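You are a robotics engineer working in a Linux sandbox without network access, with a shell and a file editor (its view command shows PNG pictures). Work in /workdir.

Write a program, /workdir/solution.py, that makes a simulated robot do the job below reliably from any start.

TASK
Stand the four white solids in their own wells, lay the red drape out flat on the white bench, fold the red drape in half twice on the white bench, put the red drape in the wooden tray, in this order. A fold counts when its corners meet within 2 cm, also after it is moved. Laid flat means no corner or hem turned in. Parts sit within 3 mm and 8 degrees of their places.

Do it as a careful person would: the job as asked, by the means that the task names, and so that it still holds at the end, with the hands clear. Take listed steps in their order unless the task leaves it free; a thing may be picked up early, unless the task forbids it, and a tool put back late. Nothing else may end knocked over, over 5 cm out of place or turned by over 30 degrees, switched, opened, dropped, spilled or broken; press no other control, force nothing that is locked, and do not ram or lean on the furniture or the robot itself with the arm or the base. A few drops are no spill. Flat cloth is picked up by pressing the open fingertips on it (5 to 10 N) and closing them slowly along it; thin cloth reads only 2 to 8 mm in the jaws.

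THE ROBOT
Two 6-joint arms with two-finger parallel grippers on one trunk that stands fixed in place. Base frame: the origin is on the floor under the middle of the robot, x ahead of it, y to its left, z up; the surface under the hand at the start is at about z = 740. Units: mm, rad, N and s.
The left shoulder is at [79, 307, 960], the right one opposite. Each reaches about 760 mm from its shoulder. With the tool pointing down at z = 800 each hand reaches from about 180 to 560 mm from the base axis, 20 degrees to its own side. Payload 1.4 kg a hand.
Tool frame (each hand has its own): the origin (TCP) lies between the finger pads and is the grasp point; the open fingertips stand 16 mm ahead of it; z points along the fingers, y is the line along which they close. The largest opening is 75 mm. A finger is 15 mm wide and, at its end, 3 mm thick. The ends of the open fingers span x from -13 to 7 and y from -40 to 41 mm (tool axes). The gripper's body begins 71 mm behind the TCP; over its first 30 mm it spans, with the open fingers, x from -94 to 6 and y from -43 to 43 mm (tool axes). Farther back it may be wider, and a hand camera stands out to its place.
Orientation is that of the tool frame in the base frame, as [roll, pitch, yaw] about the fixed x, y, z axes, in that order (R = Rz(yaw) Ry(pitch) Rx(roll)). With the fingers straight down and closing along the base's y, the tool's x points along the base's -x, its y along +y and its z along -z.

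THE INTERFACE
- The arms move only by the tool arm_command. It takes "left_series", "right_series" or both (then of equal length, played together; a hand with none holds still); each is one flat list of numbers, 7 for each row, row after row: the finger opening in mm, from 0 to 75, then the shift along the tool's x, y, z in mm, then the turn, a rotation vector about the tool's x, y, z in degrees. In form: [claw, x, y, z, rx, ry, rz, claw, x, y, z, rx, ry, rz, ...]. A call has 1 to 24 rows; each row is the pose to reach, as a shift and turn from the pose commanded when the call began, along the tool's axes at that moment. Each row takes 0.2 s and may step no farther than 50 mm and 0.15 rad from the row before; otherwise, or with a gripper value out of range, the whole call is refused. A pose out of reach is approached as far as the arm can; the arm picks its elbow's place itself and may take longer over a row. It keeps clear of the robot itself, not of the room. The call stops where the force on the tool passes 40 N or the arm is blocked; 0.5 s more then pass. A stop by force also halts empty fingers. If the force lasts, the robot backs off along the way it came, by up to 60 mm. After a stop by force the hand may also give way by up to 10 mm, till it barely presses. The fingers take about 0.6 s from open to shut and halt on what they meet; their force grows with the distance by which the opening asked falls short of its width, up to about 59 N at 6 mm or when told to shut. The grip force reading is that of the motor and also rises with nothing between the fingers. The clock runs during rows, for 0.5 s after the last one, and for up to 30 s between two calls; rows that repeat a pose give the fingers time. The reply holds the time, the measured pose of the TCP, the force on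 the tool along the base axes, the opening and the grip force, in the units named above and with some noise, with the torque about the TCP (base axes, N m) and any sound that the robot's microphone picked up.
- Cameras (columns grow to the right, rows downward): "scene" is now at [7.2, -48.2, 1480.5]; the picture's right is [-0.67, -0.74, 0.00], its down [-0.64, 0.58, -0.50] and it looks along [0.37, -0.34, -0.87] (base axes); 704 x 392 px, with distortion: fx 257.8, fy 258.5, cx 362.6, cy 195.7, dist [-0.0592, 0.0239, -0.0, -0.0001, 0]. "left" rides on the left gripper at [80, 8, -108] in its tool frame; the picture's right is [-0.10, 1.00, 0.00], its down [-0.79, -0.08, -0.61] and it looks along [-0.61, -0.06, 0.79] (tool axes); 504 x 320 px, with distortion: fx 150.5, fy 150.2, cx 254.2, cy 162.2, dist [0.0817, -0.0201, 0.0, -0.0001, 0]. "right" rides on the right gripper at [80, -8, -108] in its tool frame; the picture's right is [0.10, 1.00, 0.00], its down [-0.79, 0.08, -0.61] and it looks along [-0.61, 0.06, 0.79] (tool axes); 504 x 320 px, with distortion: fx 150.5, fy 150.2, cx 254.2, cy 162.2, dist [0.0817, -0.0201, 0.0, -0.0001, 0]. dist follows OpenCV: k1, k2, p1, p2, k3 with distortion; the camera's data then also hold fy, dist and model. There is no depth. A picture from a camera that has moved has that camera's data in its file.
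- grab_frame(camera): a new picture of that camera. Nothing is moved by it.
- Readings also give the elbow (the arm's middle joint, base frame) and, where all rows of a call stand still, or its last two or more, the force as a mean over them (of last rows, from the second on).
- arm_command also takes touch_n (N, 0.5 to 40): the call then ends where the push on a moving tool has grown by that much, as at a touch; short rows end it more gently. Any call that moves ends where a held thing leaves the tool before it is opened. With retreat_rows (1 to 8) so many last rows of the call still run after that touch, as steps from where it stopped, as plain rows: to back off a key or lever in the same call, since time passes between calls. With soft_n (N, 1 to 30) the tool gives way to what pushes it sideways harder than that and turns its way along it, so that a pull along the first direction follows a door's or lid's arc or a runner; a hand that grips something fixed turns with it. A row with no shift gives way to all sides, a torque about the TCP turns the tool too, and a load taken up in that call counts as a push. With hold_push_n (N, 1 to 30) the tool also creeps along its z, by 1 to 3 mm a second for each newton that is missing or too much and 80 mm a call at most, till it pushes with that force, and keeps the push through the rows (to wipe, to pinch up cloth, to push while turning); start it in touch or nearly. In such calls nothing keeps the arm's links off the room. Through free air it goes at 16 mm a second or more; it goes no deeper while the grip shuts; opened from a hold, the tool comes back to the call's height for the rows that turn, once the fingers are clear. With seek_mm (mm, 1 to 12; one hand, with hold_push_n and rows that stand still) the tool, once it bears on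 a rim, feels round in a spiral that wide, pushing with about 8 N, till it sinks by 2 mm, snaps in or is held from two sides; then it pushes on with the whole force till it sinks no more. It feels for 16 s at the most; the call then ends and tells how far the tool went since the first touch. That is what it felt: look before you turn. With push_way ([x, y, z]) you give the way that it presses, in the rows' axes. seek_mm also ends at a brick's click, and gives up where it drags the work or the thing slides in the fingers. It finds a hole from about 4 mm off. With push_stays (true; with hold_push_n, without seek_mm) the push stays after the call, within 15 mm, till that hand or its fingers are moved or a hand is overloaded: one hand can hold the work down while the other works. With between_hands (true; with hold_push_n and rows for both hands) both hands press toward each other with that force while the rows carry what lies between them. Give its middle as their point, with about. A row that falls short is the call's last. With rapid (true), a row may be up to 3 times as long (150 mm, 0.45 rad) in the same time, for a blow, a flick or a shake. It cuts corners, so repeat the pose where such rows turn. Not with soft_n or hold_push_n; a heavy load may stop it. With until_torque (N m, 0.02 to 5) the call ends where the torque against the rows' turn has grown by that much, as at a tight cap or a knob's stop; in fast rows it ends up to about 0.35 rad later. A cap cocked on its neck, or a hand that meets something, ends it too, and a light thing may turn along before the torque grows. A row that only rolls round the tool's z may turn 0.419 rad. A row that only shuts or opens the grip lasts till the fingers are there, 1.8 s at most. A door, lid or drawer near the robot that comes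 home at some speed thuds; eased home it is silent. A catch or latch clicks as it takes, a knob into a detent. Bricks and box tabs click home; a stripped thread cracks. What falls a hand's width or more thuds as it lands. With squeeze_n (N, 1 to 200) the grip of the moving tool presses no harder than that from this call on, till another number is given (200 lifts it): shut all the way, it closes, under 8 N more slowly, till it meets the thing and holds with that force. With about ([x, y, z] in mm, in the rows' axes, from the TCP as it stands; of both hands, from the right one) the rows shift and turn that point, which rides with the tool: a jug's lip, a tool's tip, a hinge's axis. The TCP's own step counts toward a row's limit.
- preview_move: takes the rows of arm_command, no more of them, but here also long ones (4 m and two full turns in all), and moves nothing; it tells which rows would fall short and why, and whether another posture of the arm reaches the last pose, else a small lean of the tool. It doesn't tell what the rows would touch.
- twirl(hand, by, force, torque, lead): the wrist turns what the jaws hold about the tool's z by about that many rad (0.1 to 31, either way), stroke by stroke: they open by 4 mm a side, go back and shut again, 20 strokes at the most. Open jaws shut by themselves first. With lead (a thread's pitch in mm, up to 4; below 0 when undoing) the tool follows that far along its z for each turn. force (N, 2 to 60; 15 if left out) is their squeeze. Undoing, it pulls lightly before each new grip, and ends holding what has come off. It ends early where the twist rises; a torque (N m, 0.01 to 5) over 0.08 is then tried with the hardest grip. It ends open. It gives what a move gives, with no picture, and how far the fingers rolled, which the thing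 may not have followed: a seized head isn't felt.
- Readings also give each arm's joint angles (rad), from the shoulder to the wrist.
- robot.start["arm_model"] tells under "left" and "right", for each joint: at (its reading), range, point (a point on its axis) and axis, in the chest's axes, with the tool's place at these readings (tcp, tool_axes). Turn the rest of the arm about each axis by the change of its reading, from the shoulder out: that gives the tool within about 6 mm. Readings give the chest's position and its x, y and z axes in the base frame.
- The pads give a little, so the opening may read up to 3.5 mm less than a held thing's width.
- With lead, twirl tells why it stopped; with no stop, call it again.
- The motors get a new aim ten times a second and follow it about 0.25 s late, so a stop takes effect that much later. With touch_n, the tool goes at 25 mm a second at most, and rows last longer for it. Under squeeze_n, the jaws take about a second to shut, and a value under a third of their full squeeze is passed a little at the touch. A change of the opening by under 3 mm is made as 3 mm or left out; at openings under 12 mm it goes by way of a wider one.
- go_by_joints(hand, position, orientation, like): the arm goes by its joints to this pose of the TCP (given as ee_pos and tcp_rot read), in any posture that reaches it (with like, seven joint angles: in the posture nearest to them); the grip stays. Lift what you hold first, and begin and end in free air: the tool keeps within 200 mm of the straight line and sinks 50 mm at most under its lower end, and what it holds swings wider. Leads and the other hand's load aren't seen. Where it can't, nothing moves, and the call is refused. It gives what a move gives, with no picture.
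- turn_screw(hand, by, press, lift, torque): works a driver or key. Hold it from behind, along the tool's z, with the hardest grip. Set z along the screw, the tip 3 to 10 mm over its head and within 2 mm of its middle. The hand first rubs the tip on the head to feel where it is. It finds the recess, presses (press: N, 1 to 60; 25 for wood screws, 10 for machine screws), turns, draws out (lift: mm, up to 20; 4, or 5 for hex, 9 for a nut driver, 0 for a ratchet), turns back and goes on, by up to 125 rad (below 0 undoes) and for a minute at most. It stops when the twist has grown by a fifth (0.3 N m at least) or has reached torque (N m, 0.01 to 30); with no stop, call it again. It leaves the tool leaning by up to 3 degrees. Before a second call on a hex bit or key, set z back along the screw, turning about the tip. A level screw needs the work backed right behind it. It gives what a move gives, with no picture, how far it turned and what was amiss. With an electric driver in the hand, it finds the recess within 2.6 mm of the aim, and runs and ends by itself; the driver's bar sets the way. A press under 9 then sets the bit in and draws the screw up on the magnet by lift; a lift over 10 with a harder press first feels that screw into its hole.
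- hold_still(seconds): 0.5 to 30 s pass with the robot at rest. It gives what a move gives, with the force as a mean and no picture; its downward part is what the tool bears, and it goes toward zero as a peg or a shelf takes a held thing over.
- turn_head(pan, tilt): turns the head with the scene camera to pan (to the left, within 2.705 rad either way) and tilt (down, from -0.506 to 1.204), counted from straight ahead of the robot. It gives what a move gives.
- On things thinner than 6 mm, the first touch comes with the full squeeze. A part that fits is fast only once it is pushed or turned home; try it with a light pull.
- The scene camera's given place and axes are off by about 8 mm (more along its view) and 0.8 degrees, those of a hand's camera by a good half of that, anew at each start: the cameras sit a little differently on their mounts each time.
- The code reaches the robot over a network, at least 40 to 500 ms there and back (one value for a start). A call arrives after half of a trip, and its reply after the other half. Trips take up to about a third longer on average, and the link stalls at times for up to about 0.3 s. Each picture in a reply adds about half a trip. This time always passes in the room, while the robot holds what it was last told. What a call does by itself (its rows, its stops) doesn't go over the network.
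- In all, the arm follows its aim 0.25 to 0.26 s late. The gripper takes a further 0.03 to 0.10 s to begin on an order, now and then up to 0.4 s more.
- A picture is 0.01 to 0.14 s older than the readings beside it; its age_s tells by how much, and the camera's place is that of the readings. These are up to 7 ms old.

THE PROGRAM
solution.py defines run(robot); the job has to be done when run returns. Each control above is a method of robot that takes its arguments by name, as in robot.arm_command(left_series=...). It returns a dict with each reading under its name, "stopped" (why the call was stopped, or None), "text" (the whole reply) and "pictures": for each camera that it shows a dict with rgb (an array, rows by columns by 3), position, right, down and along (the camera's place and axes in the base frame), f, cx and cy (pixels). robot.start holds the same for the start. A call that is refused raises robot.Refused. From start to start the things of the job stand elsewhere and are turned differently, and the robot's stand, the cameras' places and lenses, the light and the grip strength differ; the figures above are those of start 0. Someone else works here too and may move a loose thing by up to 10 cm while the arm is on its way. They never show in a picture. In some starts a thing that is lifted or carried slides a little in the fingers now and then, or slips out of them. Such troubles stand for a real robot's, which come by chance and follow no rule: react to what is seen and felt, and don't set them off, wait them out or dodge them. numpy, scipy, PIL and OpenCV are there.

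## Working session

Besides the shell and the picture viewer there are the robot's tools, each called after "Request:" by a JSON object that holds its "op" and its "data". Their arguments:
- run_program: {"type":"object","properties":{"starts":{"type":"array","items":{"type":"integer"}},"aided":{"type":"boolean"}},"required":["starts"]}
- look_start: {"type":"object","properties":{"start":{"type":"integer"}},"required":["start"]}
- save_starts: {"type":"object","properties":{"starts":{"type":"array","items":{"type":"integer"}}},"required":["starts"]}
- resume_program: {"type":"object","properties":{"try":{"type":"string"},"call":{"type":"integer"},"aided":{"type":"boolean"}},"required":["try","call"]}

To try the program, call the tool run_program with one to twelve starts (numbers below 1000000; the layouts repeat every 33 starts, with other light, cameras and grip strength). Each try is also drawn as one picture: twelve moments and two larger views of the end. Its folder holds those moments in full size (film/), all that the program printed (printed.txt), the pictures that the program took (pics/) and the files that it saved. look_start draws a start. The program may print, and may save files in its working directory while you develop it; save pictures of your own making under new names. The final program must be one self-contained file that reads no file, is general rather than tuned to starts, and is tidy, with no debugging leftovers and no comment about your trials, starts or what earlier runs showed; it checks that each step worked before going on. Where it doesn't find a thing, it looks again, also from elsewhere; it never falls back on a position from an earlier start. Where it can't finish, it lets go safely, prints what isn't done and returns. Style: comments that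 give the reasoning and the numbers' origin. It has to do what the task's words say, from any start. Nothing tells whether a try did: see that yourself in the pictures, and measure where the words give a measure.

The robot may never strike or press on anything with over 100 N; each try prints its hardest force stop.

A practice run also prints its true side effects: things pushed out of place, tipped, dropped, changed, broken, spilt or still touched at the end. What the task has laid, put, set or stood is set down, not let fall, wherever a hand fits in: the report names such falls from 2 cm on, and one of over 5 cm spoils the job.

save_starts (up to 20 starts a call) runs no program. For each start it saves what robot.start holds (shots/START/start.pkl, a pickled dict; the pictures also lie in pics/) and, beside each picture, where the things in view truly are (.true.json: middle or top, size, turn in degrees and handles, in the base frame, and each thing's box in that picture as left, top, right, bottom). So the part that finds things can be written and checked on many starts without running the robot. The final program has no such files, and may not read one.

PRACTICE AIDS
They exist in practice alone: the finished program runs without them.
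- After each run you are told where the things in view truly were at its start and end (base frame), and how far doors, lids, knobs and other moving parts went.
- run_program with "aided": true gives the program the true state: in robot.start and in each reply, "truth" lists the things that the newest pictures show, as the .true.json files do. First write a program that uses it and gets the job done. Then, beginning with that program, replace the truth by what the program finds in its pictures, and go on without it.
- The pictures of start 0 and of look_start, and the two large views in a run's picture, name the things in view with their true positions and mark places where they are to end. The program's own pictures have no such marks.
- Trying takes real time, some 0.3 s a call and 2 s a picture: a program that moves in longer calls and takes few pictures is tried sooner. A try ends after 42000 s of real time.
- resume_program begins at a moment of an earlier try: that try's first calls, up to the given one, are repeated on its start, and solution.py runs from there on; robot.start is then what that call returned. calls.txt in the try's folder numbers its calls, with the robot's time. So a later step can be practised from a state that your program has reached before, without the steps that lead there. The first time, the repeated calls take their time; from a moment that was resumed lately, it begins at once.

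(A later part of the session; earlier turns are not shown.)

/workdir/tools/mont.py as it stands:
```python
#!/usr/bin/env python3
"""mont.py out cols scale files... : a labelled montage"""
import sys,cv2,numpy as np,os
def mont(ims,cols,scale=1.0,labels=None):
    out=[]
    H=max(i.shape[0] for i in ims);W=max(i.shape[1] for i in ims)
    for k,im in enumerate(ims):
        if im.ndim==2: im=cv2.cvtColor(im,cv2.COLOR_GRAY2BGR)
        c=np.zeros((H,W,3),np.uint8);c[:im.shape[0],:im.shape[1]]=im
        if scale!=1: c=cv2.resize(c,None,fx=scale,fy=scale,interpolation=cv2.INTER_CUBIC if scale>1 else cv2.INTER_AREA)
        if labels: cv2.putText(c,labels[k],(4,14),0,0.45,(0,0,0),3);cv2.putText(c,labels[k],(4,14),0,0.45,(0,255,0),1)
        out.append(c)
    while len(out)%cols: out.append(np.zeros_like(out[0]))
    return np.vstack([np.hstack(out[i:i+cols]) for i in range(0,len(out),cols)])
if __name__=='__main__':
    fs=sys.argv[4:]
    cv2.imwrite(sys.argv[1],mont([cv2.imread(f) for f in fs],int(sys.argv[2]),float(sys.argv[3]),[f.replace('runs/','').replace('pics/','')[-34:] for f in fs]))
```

View /workdir/v/a.png

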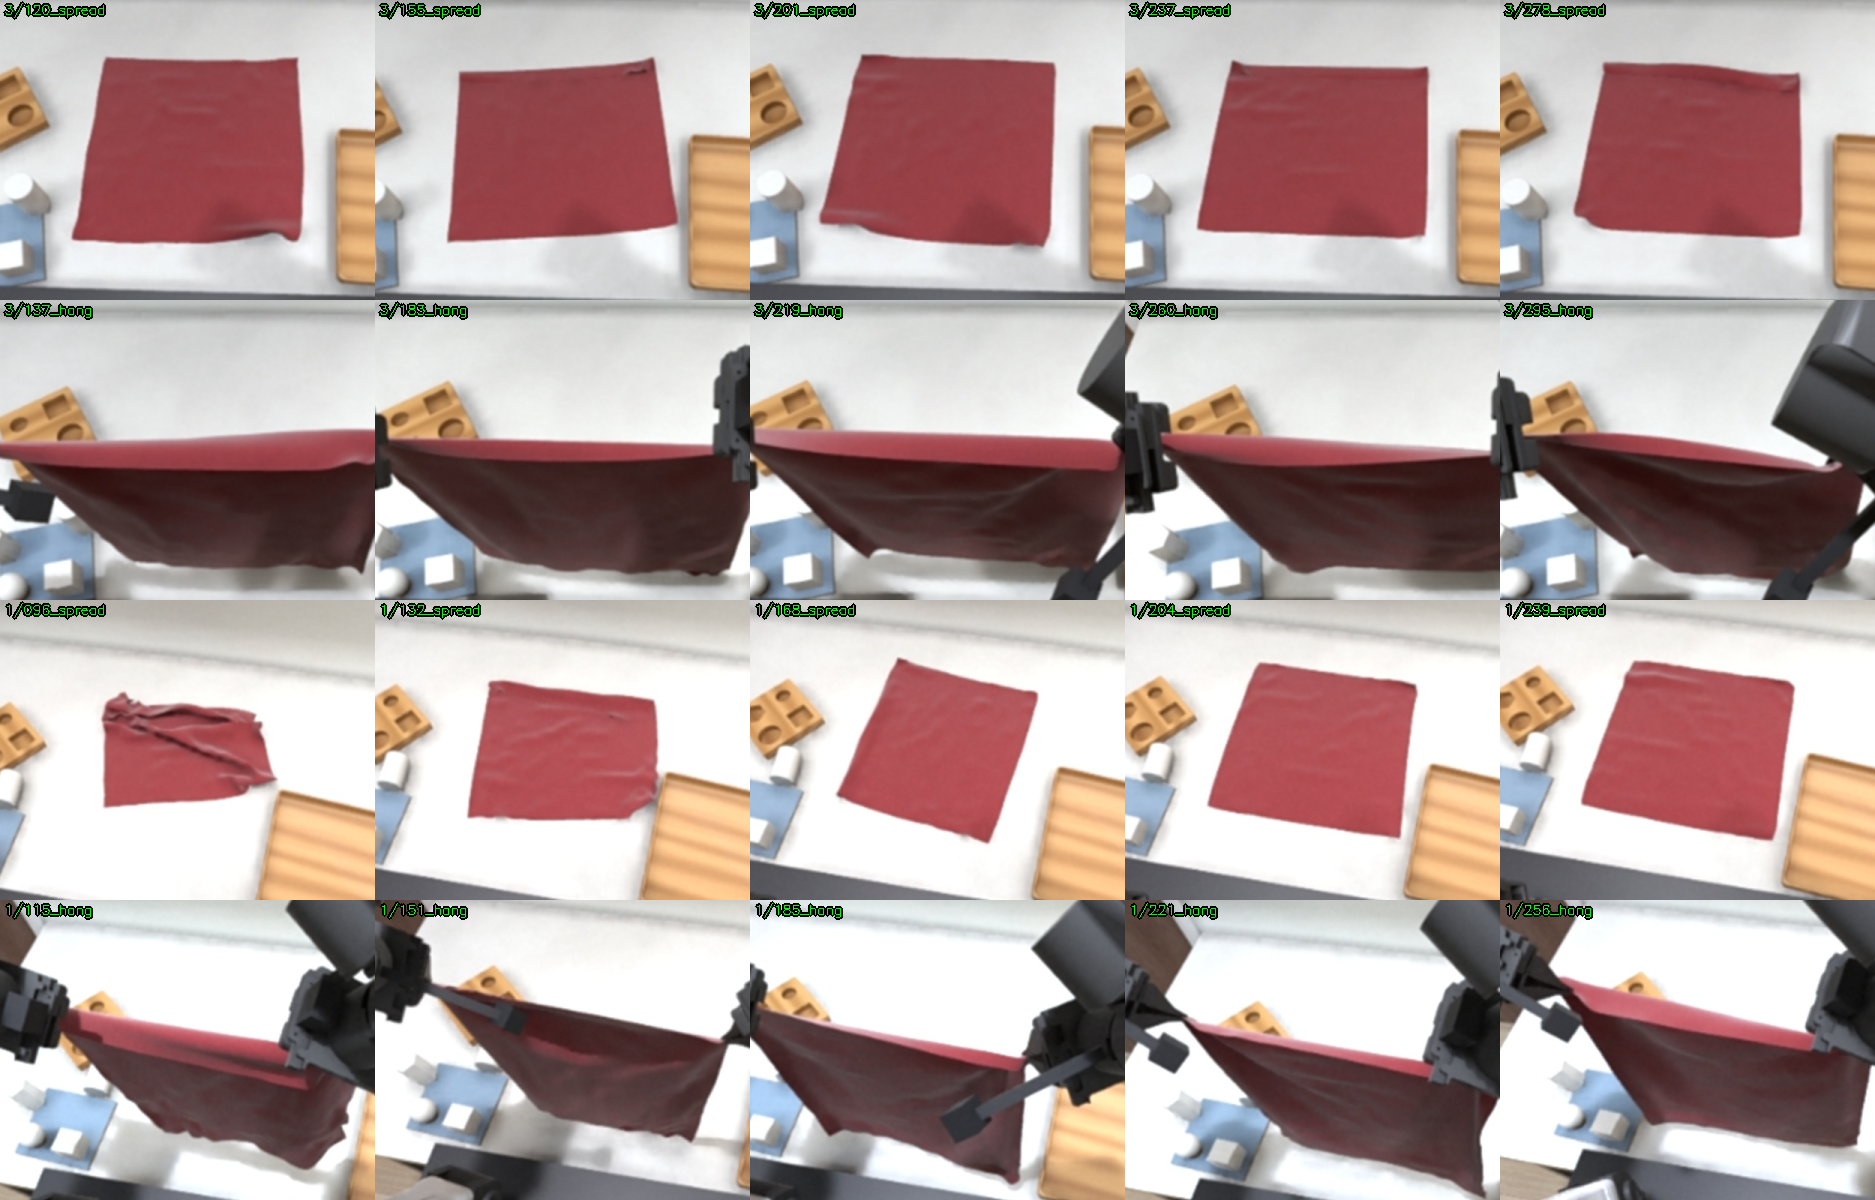

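```bash
cd /workdir; cat tools/crop.py | head -12; python3 tools/crop.py v/a.png 6 1.3 130 60 374 260 $(ls runs/065_start3/pics/*_{left,right}.png | sort | tail -12) $(ls runs/065_start21/pics/*_{left,right}.png | sort | tail -12); for s in 1 3 21 23; do grep "^DRAPE\|quad" runs/065_start$s/log.txt | sed 's/.*open/open/; s/call.*//; s/quad.*len/len/' | paste - - | sed 's/  */ /g'; echo; done
```

```text
#!/usr/bin/env python3
"""crop.py out cols scale x0 y0 x1 y1 files"""
import sys,cv2
from mont import mont
a=sys.argv;x0,y0,x1,y1=map(int,a[4:8]);fs=a[8:]
cv2.imwrite(a[1],mont([cv2.imread(f)[y0:y1,x0:x1] for f in fs],int(a[2]),float(a[3]),[f.replace('runs/','').replace('pics/','')[-30:] for f in fs]))
open 0.23 top 811.0 	 len [195.2 157.7 209.9 178.5] blunt [39.1 8.5 1.1 29.6] waves [ 5.5 14.2 68.1 73.3] area 0.219
open 0.59 top 774.0 	 len [335.9 365.3 187.2 375.8] blunt [46.3 3.3 1.5 10.8] waves [ 5.6 29.1 6.7 51.8] area 0.588
open 0.82 top 758.0 	 len [367.1 383.5 276.4 394.7] blunt [10. 2.1 10.3 8. ] waves [ 2.6 27.4 5.9 9.8] area 0.825
open 0.86 top 757.0 	 len [392.3 328.9 388.3 359.2] blunt [4.1 5.4 2.5 4.9] waves [3.4 5.3 4. 8.1] area 0.861
open 0.99 top 756.0 	 len [398.8 393.8 393.4 392.8] blunt [ 9.4 6.7 2.9 11.9] waves [3.7 2.9 5.5 5.7] area 0.991
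open 0.99 top 755.0 	 len [389.3 395.9 395.4 392. ] blunt [ 8. 7.6 6.1 12.3] waves [3.7 3.9 1.9 4.7] area 0.989

open 0.25 top 808.0 	 len [168.8 253.1 157.7 197.7] blunt [23. 10.3 4.5 9.6] waves [ 6.4 34.4 3. 23.2] area 0.239
open 0.63 top 782.0 	 len [263.5 394.2 284.1 377.3] blunt [14.1 3.7 1.7 7.4] waves [ 5.1 6.1 4. 23.3] area 0.649
open 0.96 top 757.0 	 len [390.5 386.1 368.9 388.1] blunt [4.5 0.9 0.7 1.4] waves [ 3.2 15.1 7.4 7.6] area 0.961
open 0.91 top 755.0 	 len [361.2 394.2 360.4 390.3] blunt [3.2 2.1 5.7 0.7] waves [1.9 6.8 1.9 8. ] area 0.899
open 0.96 top 756.0 	 len [359.2 395.2 380.1 392.1] blunt [6. 1.2 7.4 5.2] waves [ 2.4 18.2 3.3 3.8] area 0.957
open 0.9 top 759.0 	 len [356.9 391.8 356.6 394.2] blunt [1.3 5.8 7.5 3.1] waves [2.6 2.9 1.4 2.8] area 0.898
open 0.9 top 756.0 	 len [343. 395.8 341.6 390.5] blunt [1.9 9. 7.5 2.9] waves [ 1.6 13.6 1.7 10.2] area 0.890

open 0.25 top 809.0 	 len [185.1 280. 170.1 174.8] blunt [15.7 37. 8.9 10.1] waves [ 4.4 33.7 7.9 20. ] area 0.234
open 0.51 top 793.0 	 len [206.2 388.6 197.8 360.3] blunt [0.5 3.6 2.9 3.4] waves [ 1.8 16.4 10.4 8.2] area 0.511
open 0.9 top 765.0 	 len [368.7 384.9 355.6 396.2] blunt [1.2 6.1 1. 6. ] waves [ 3.8 2.1 5.7 10.2] area 0.894
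open 0.95 top 759.0 	 len [350.1 394.8 375.8 397.7] blunt [11.3 2.6 13.6 2.8] waves [ 2.6 11.8 4.2 25.4] area 0.948
open 0.3 top 785.0 	 len [125.3 388. 96.6 369.1] blunt [ 8.4 10.9 0.7 5.4] waves [ 8.9 15.1 1. 16.6] area 0.298
open 0.52 top 763.0 	 len [331.4 344. 125.1 439. ] blunt [9.3 7.9 3.3 4.5] waves [10.9 15. 10. 17. ] area 0.516
open 0.81 top 772.0 	 len [375.5 386.7 294. 368.4] blunt [12. 4. 11.2 2.7] waves [ 2.2 20. 25.5 13.8] area 0.814

open 0.25 top 799.0 	 len [160.7 245.9 145.2 205.7] blunt [16.4 10.5 5. 17.7] waves [ 6.2 65.1 14.3 17.7] area 0.247
open 0.26 top 799.0 	 len [161. 251.6 150.6 205.1] blunt [18.9 11.4 4.6 16. ] waves [ 6.7 63.8 14.9 21. ] area 0.249
open 0.75 top 776.0 	 len [365. 379.3 272.4 369.3] blunt [15.3 4.4 2.3 22. ] waves [ 4.6 27.2 8.1 12.1] area 0.777
open 0.9 top 760.0 	 len [353.9 392.8 354.8 397.7] blunt [10.4 16.9 1.1 5.1] waves [3.6 8. 2.5 3. ] area 0.901
open 0.78 top 775.0 	 len [343.2 343.5 352.2 367.2] blunt [ 8.9 10.1 4.9 8.7] waves [ 3.5 3.1 13.3 7.4] area 0.773
open 0.89 top 765.0 	 len [357.7 390.8 381.7 337.3] blunt [1.9 7.1 8.8 3.5] waves [ 5.5 10.6 32.2 23.1] area 0.903
```

View /workdir/v/a.png

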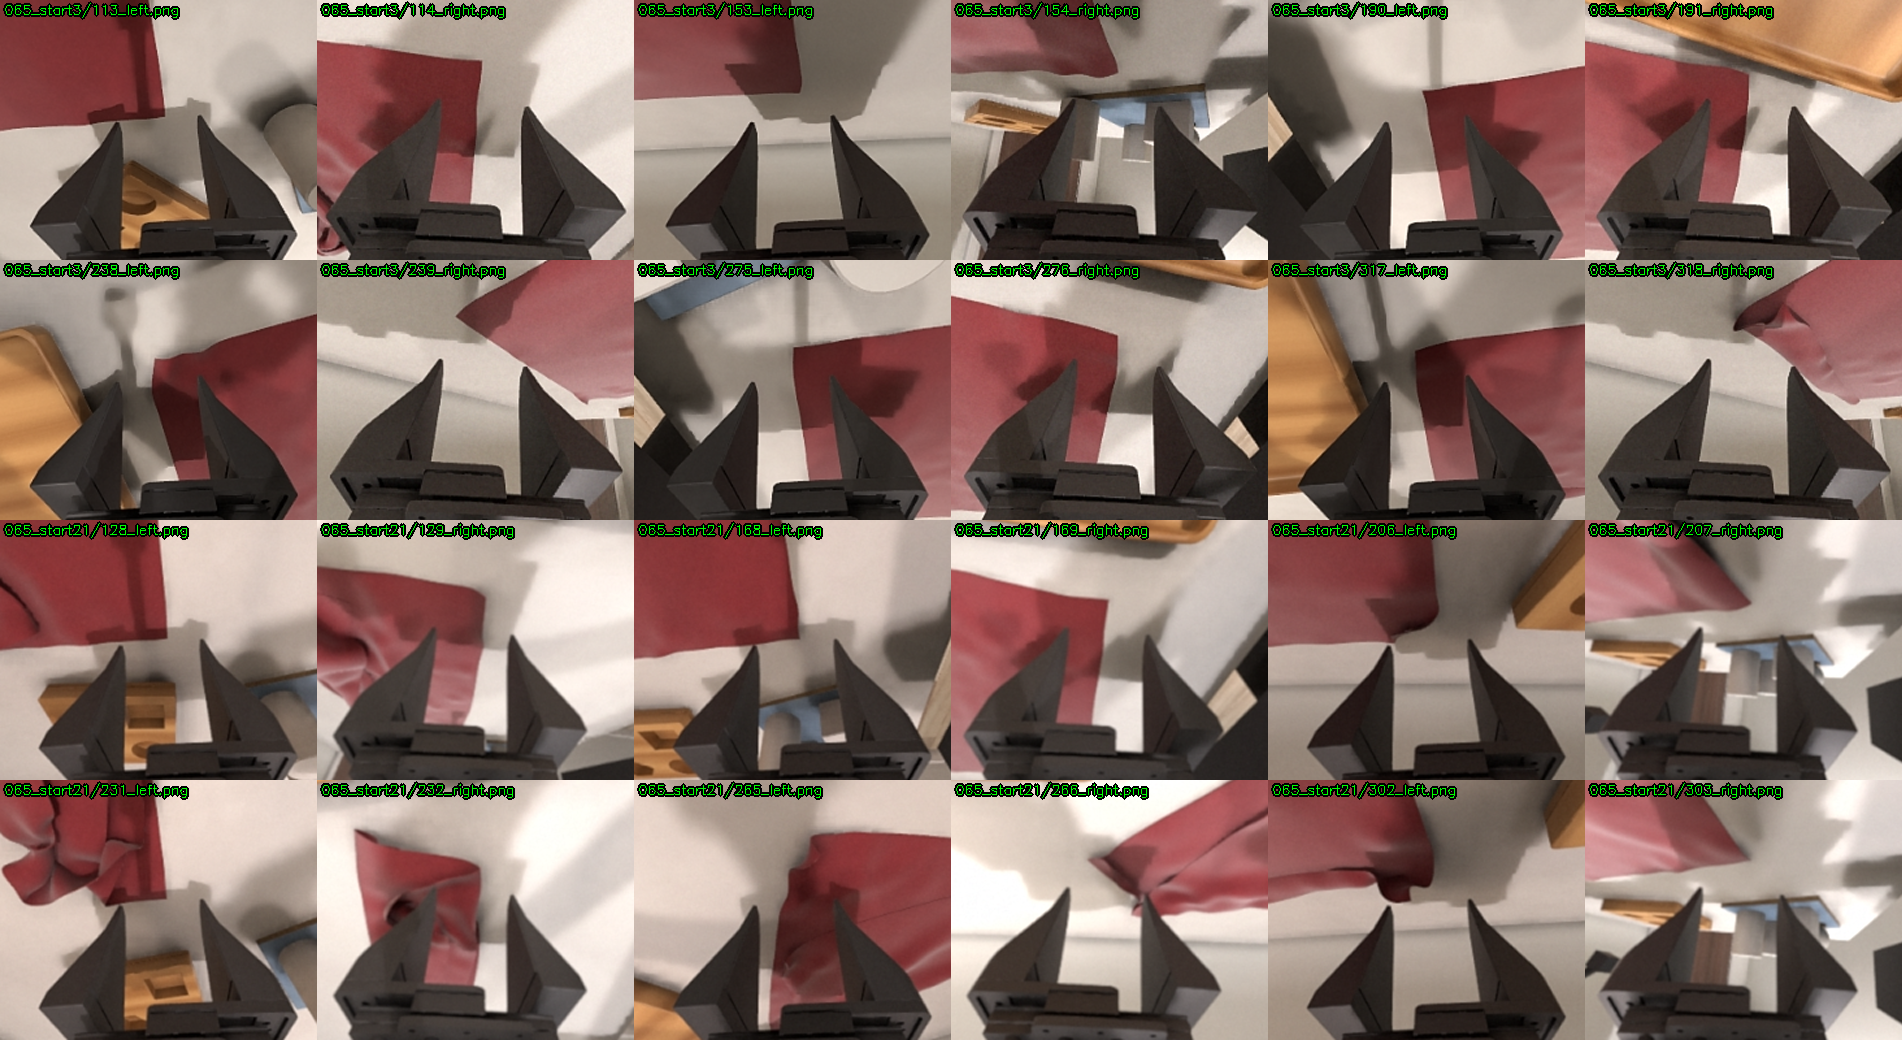

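```bash
cd /workdir && wc -l src/*.py
```

```text
    79 src/00_head.py
   121 src/10_kin.py
   282 src/20_motion.py
   142 src/30_view.py
   189 src/35_body.py
   117 src/40_calib.py
   160 src/45_find_solids.py
   284 src/50_cell.py
   283 src/60_solids.py
    86 src/65_room.py
   143 src/70_see_drape.py
   228 src/75_hands.py
   107 src/80_spread.py
   136 src/85_fold.py
    59 src/88_stow.py
    53 src/90_job.py
    71 src/x_dev.py
     6 src/x_full.py
    41 src/x_lay.py
    21 src/x_run.py
  2608 total
```

```bash
cd /workdir && cat src/75_hands.py src/80_spread.py
```

```text
# -------------------------------------------------------- handling the drape

FINGERTIP = np.array([0.0, 0.0, TIP])
TIP_HALF = 7.0  # half the length of a fingertip's end
PRESS = 7.0  # N
TIPPED = 0.033  # rad; the outer finger stands 2 mm lower, so that no hem gets under it
SPAN = 58.0  # the opening: one finger on the cloth, the other on the bench beside it
EMPTY = 0.6  # shut fingers read 0 mm, with one layer between them 1.4 mm or more


class Pinch:
    """Where the two fingertips come down. The inner one stays; the outer one shoves a pleat against it."""

    def __init__(self, inner, way, merit=0.0):
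        self.inner, self.way, self.merit = at_height(inner, BENCH_Z), way, merit
        self.p, self.outer = self.inner - SPAN / 2 * way, self.inner - SPAN * way
        self.yaw = heading(way) + np.pi / 2


def tip_pinches(point, hems, across, bite=20.0):
    """Ways to pinch a tip of the cloth; it hangs best from fingers that close across the lifted edge."""
    middle = unit(hems[0] + hems[1])
    # From here on the cloth is wide enough for a fingertip that is a few millimetres off.
    base = point + min(14 / norm(np.cross(middle, hems[0])), 30) * middle
    ways = [rz(skew) @ middle for skew in np.radians(np.arange(-45, 46, 15))]
    return [Pinch(base + bite * way, way, 0.2 * way @ across) for way in ways]


class Grip:
    """A way for an arm to stand on a pinch."""

    def __init__(self, arm, pinch, yaw, lean):
        self.arm, self.pinch, self.yaw, self.lean = arm, pinch, yaw, lean
        self.R = turn_matrix(TIPPED * np.cross(pinch.way, UP)) @ tool_turn(yaw, lean)
        self.merit = pinch.merit - 0.3 * lean ** 2
        self.q = arm.joints(*self.pose())

    def pose(self, height=0.0, shut=False):
        """The tool's pose with the lowest corners of its fingertips so high over the bench."""
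        lowest = FINGERTIP - [TIP_HALF * np.clip(8 * self.R[2, 0], -1, 1), 0, 0]
        middle = (self.pinch.inner if shut else self.pinch.p) - self.R @ FINGERTIP
        return at_height(middle, BENCH_Z + height - self.R[2] @ lowest), self.R


def resampled(points, count):
    """So many points at even steps along a broken line, its first point left out."""
    return spread_over(points, count, np.cumsum(np.append(0, norm(np.diff(points, axis=0)) + 1e-6)))


def give_way(wishes, tilts):
    """Tilt hands about their fingertips ({arm: (place, turn)}) no more than reach and the other arm demand.

    The search begins at tilts, a rotation vector for each hand. Gives the new
    tilts, the joint angles by hand, and by how much the worst margin falls short.
    """
    def poses(x):
        turns = [turn_matrix(tilt) @ R for tilt, (_, R) in zip(x.reshape(-1, 3), wishes.values())]
        return {arm: (tip - R @ FINGERTIP, R) for R, (arm, (tip, _)) in zip(turns, wishes.items())}

    def joints(x):
        return {arm.hand: arm.joints(*pose) for arm, pose in poses(x).items()}

    def lacks(x):
        margins = [arm.leeways(*pose) - 0.1 for arm, pose in poses(x).items()]
        if len(wishes) == 2:
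            margins.append([(arms_gap(**joints(x)) - ARMS_APART) / 150])
        return np.maximum(-np.concatenate(margins), 0)

    def residuals(x):
        # A twist about the vertical wrinkles the cloth more than a tilt does.
        return np.concatenate([x * np.tile([1, 1, 1.5], len(wishes)), 0.7 * (x - tilts), 15 * lacks(x)])

    if tilts.any() or lacks(tilts).any():
        tilts = least_squares(lambda x: residuals(x - 1), tilts + 1, diff_step=2e-3, ftol=1e-2, xtol=1e-3,
                              x_scale=0.1, max_nfev=25).x.round(3) - 1
    return tilts, joints(tilts), lacks(tilts).max()


def fingertips(pose):
    return pose[0] + pose[1] @ FINGERTIP


class Hands:
    """Pinching, carrying and releasing cloth."""

    def __init__(self, cell):
        self.cell = cell
        self.held = {}     # the grip of each arm that holds cloth
        self.bearing = {}  # the turn that is wished for its hand
        self.tilt = {}     # and how that has given way
        self.landed = {}   # where its inner finger truly came down

    def obstacles(self):
        """What the hands must keep clear of; of the tray, only its walls."""
        tray = self.cell.tray
        walls = [TRAY_WALL.at(tray.place(136 * level(side)), tray.R @ rz(side)) for side in np.arange(4) * np.pi / 2]
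        return walls + [thing for thing in self.cell.obstacles(but=SHEET) if thing is not tray]

    def grips(self, arm, pinches):
        """The grips of an arm on any of the pinches that are within its reach, the best first."""
        grips, obstacles, balls = [], self.obstacles(), hand_balls(SPAN)
        balls = balls[balls[:, 2] < 0]  # the fingertips are meant to touch the bench
        pinches = [pinch for pinch in pinches if min(
            thing.gap(np.linspace(pinch.outer, pinch.inner, 4) + 6 * UP).min() for thing in obstacles) > 9]
        for pinch, flip in itertools.product(pinches, (0, np.pi)):
            azimuth = heading(pinch.p - arm.shoulder)
            for lean in LEANS:
                grip = Grip(arm, pinch, azimuth + wrap(pinch.yaw + flip - azimuth), lean)
                ease = self.cell.ease(arm, *grip.pose(), balls, obstacles)
                grip.merit += min(ease, 0.45) - 0.03 * abs(grip.yaw - azimuth)
                grips += [grip] * bool(ease > 0.05)
        return sorted(grips, key=lambda grip: -grip.merit)

    def pair(self, for_left, for_right):
        """The best grips of both hands, on their choices of pinches, that keep the arms apart, or None."""
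        lefts = self.grips(self.cell.left, for_left)
        pairs = itertools.product(lefts, lefts and self.grips(self.cell.right, for_right))
        for pair in sorted(pairs, key=lambda pair: -pair[0].merit - pair[1].merit)[:8000]:
            if arms_gap(pair[0].q, pair[1].q) > ARMS_APART:
                return pair
        return None

    def approach(self, grips, outline):
        """Bring the hands over their pinches, and see that the drape still lies as in outline."""
        cell = self.cell
        cell.travel_all({grip.arm: grip.pose(LIFT) for grip in grips}, claw=SPAN, rest=0)
        cell.play({grip.arm: grip.arm.line(*grip.pose(40), 20) for grip in grips})
        for grip in grips:
            share = outline.agreement(cell.look(grip.arm), grip.pinch.p)
            print("   agreement %.2f" % share, grip.arm.hand, grip.pinch.inner[:2], np.degrees([grip.yaw, grip.lean]).round(), "%.2f" % grip.merit)  # dev
            if share < 0.7:
                raise Moved("the drape no longer lies where it was seen")

    def pinch(self, grips, rows=10):
        """Press the open fingertips down, close them slowly and lift them a little."""
        cell, arms = self.cell, [grip.arm for grip in grips]
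        cell.play({grip.arm: grip.arm.line(*grip.pose(25), 20, rows=3) for grip in grips}, claw=SPAN)
        cell.settle(arms, tries=2)
        cell.play({grip.arm: grip.arm.line(*grip.pose(), 6) for grip in grips}, rest=0)
        cell.stay(arms, 3, push=-PRESS * UP)
        for arm in arms: print("   pressed", arm.hand, arm.pose[0] - arm.goal[0], arm.force)  # dev
        for grip in grips:
            self.held[grip.arm], self.bearing[grip.arm], self.tilt[grip.arm] = grip, grip.R, np.zeros(3)
            self.landed[grip.arm] = at_height(fingertips(grip.arm.pose) + SPAN / 2 * grip.pinch.way, BENCH_Z)
        cell.play({grip.arm: grip.arm.line(*grip.pose(shut=True), rows=rows) for grip in grips},
                  push=-PRESS * UP, claw=0.0)
        for arm in arms: print("   shut", arm.hand, arm.pose[0] - arm.goal[0], arm.force)  # dev
        cell.play({grip.arm: grip.arm.line(*grip.pose(15, shut=True), 7) for grip in grips})
        print("   widths", [arm.width for arm in arms], "call", SPY[0].calls)  # dev

    def take(self, grips, outline):
        self.approach(grips, outline)
        self.pinch(grips)
        if any(grip.arm.width < EMPTY for grip in grips):
            raise Moved("the fingers got no cloth")

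    def carry(self, ways, turn=np.eye(3), step=25.0, **options):
        """Take the fingertips along broken lines ({arm: points}) while the hands turn by a matrix.

        Cloth doesn't mind a twist, so the hands give way as far as the arms need it.
        """
        lines, vector = [[fingertips(arm.goal), *points] for arm, points in ways.items()], turn_vector(turn)
        count = int(max(150 * norm(vector), *(norm(np.diff(line, axis=0)).sum() for line in lines)) / step) + 1
        tilts, rows = np.concatenate([self.tilt[arm] for arm in ways]), []
        worst = 0  # dev
        for t, *places in zip(np.arange(1, count + 1) / count, *(resampled(line, count) for line in lines)):
            tilts, joints, lack = give_way(
                {arm: (p, turn_matrix(t * vector) @ self.bearing[arm]) for arm, p in zip(ways, places)}, tilts)
            worst = max(worst, lack)  # dev
            if lack > 0.2:
                print("   lack %.2f" % lack, places, np.degrees(tilts).round())  # dev
                raise Failed("the hands cannot carry the drape that way")
            rows.append(joints)
        if worst > 0.02 or abs(tilts).max() > 0.5: print("   lack %.2f" % worst, np.degrees(tilts).round())  # dev
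        for arm, tilt in zip(ways, tilts.reshape(-1, 3)):
            self.tilt[arm], self.bearing[arm] = tilt, turn @ self.bearing[arm]
        self.cell.play({arm: [row[arm.hand] for row in rows] for arm in ways}, **options)
        if any(arm.claw == 0 and arm.width < EMPTY for arm in ways):
            raise Failed("the drape has slipped from the fingers")

    def abreast(self, frame, span, *stations):
        """Ways for both hands, span apart, through stations (x, z) of a frame."""
        return {arm: [frame.place(np.array([x, side * span / 2, z])) for x, z in stations]
                for arm, side in zip(self.cell.arms, (1, -1))}

    def release(self, toward, opening=50.0, away=0.0):
        """Open toward one side only, so that the finger that bears on the cloth doesn't drag it; go away and rise."""
        paths, middle = {}, np.mean([arm.goal[0] for arm in self.held], 0)
        for arm in self.held:
            p, R = arm.goal
            out = opening / 2 * R[:, 1] * np.sign(R[:, 1] @ (toward + 0.5 * unit(p - middle)))
            paths[arm] = arm.line(p + out + 2 * max(0.0, -out[2]) * UP, rows=5)
        self.cell.play(paths, claw=opening)
        self.carry({arm: [fingertips(arm.goal) + away + z * UP for z in (0, LIFT)] for arm in self.held}, step=12)
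        self.held = {}

    def give_up(self, site):
        """After a mishap: lower what is still held onto the site, and get the hands clear."""
        cell = self.cell
        self.held = {arm: grip for arm, grip in self.held.items() if arm.claw == 0 and arm.width > EMPTY}
        idle = [arm for arm in cell.arms if arm not in self.held]
        if idle:
            cell.let_go(idle, SPAN)
            cell.park(idle)
        if self.held:
            tips = {arm: fingertips(arm.goal) for arm in self.held}
            middle = np.mean(list(tips.values()), 0)
            # Cloth that hangs is brought over the site first; cloth that lies is left there.
            way = (site.p - middle) * [1, 1, 0] * (middle[2] > CLEAR_Z)
            try:
                self.carry({arm: [tip + way, at_height(tip + way, BENCH_Z + 25)] for arm, tip in tips.items()}, step=20)
                self.release(site.R[:, 0])
            except Failed as trouble:
                print(f"Letting go where the hands are: {trouble}.")
                cell.let_go(list(tips), SPAN)
                self.held = {}

    def stretch(self, most):
        """Draw the hands apart till the cloth between them is taut; gives their distance."""
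        left, right = arms = self.cell.arms
        while True:
            ends = [fingertips(arm.goal) for arm in arms]
            asked, span = norm(ends[0] - ends[1]), norm(fingertips(left.pose) - fingertips(right.pose))
            if asked - span > 14 or asked > most:
                print("   stretch %.0f %.0f" % (asked, span))  # dev
                return span
            out = 12 * unit(ends[0] - ends[1])
            self.carry({left: [ends[0] + out], right: [ends[1] - out]})
# ------------------------------------------------------- spreading the drape

HANG = DRAPE - 28  # how much of the drape hangs from the fingertips


def is_flat(quad):
    """A corner or hem that is turned in takes 30 mm or more, since the cloth is springy."""
    return (quad.outline.area > 0.955 * DRAPE ** 2 and quad.lengths.min() > DRAPE - 18
            and quad.blunt.max() < 8 and quad.waves.max() < 10)


class Spreading:
    """The second step: from a heap to a flat square.

    Two tips of the outline are lifted, pulled apart and drawn over the bench.
    That brings out more of the true corners each time, till two neighbours are held.
    """

    def __init__(self, hands):
        self.cell, self.hands, self.site = hands.cell, hands, None
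        self.last_held = []  # where the hands let go

    def run(self):
        cell, hands = self.cell, self.hands
        for _ in range(16):
            cell.glance()
            self.site = clear_site(cell, self.site)
            outline = Outline(cell.glance())
            drape("spread"); keep(cell, site=(self.site.p, self.site.R)); show(outline.view, [], "spread", [outline.points])  # dev
            if is_flat(Quad(outline, self.site.yaw)):
                return
            try:
                grips, turn = self.choose(outline)
                self.take(grips, outline)
                self.lay(turn) if len(grips) == 2 else self.trail(*grips)
            except Failed as trouble:
                print(f"Taking the drape anew: {trouble}.")
                hands.give_up(self.site)
        raise Failed("the drape would not lie flat")

    def pairs(self, outline):
        """Pairs of tips, anticlockwise, by how likely they are to be the ends of one hem."""
        pairs = []
        for a, b in itertools.permutations(outline.tips(), 2):
            span, way = norm(b.p - a.p), unit(b.p - a.p)
            edge = outline.run(a.index, (b.index - a.index) % len(outline.points) * OUTLINE_STEP)
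            bulge = np.cross(edge - a.p, way)[:, 2]
            straight = 1 / (1 + (bulge.max() / 20) ** 2 + (bulge.min() / 40) ** 2)
            merit = (a.cornerness + 0.2) * (b.cornerness + 0.2) * straight * min(span / DRAPE, 2 - span / DRAPE) ** 2
            # The same grips would only give the same shape again.
            if self.last_held and cdist([a.p, b.p], self.last_held).min(1).max() < 70:
                merit *= 0.1 + 0.5 * a.cornerness * b.cornerness
            if span > 170 and len(edge) < 0.55 * len(outline.points):
                pairs.append((merit * self.cell.chance.uniform(0.7, 1), a, b))
        return sorted(pairs, key=first, reverse=True)

    def choose(self, outline):
        """Grips for both hands and the turn that lines them up with the site; failing that, one grip."""
        for merit, a, b in self.pairs(outline)[:12]:
            across = np.cross(UP, unit(b.p - a.p))
            ways = [(wrap(self.site.yaw + np.pi / 2 - heading(left.p - right.p)), left, right)
                    for left, right in ((a, b), (b, a))]
            for turn, *tips in sorted(ways, key=lambda way: abs(way[0])):
                grips = abs(turn) < 1.9 and self.hands.pair(*(tip_pinches(tip.p, tip.hems, across) for tip in tips))
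                if abs(turn) < 1.9: print("  pair %.3f" % merit, [(t.p[:2].round().tolist(), round(float(t.cornerness), 2), is_corner(t.p)) for t in tips], bool(grips))  # dev
                if grips:
                    return grips, turn
        for tip in sorted(outline.tips(), key=lambda tip: self.cell.chance.uniform(0, 0.5) - tip.cornerness):
            grips = self.hands.grips(self.cell.nearest_arm(tip.p), tip_pinches(tip.p, tip.hems, np.zeros(3)))
            if grips:
                return grips[:1], 0.0
        raise Failed("no part of the drape is within reach")

    def take(self, grips, outline):
        """Pinch; a hand that gets nothing tries again farther in, as a raised tip looks farther out than it is."""
        hands = self.hands
        hands.approach(grips, outline)
        hands.pinch(grips)
        for grip in grips:
            if grip.arm.width < EMPTY:
                deeper = Pinch(grip.pinch.inner + 15 * grip.pinch.way, grip.pinch.way)
                hands.pinch([Grip(grip.arm, deeper, grip.yaw, grip.lean)])

    def lay(self, turn):
        """Lift the drape clear, pull it taut and draw it over the bench."""
        cell, hands = self.cell, self.hands
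        span = norm(fingertips(cell.left.pose) - fingertips(cell.right.pose))
        hands.carry({arm: [fingertips(arm.goal) + 120 * UP] for arm in cell.arms}, rest=0)
        hands.carry(hands.abreast(self.site, span, (0, HANG + 45)), rz(turn), step=35)
        span = hands.stretch(560)
        # The hem trails some 35 mm behind where it first hung. Outward is the easier way,
        # unless a hand would have to begin right over its shoulder.
        stations = np.array([(-235, HANG + 20), (-175, HANG - 20), (HANG - DRAPE / 2 - 10, 35), (HANG - DRAPE / 2, 8)])
        starts = hands.abreast(self.site, span, stations[0])
        way = 1 if min(norm((starts[arm][0] - arm.shoulder)[:2]) for arm in cell.arms) > 185 else -1
        hands.carry(hands.abreast(self.site, span, stations[0] * [way, 1]), rest=4)
        hands.carry(hands.abreast(self.site, min(span, DRAPE), *stations[1:] * [way, 1]), step=20)
        print("   laid", way)  # dev
        self.last_held = [fingertips(arm.goal) for arm in cell.arms]
        hands.release(way * self.site.R[:, 0])

    def trail(self, grip):
        """With one hand, string the drape out across the site, where both hands get at it."""
        side, self.last_held = -SIDE[grip.arm.hand], []
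        way = self.site.place(np.array([[0, -60 * side, HANG], [0, 170 * side, 20]]))
        self.hands.carry({grip.arm: [fingertips(grip.arm.goal) + 200 * UP, *way]}, step=20)
        self.hands.release(side * self.site.R[:, 1])
```

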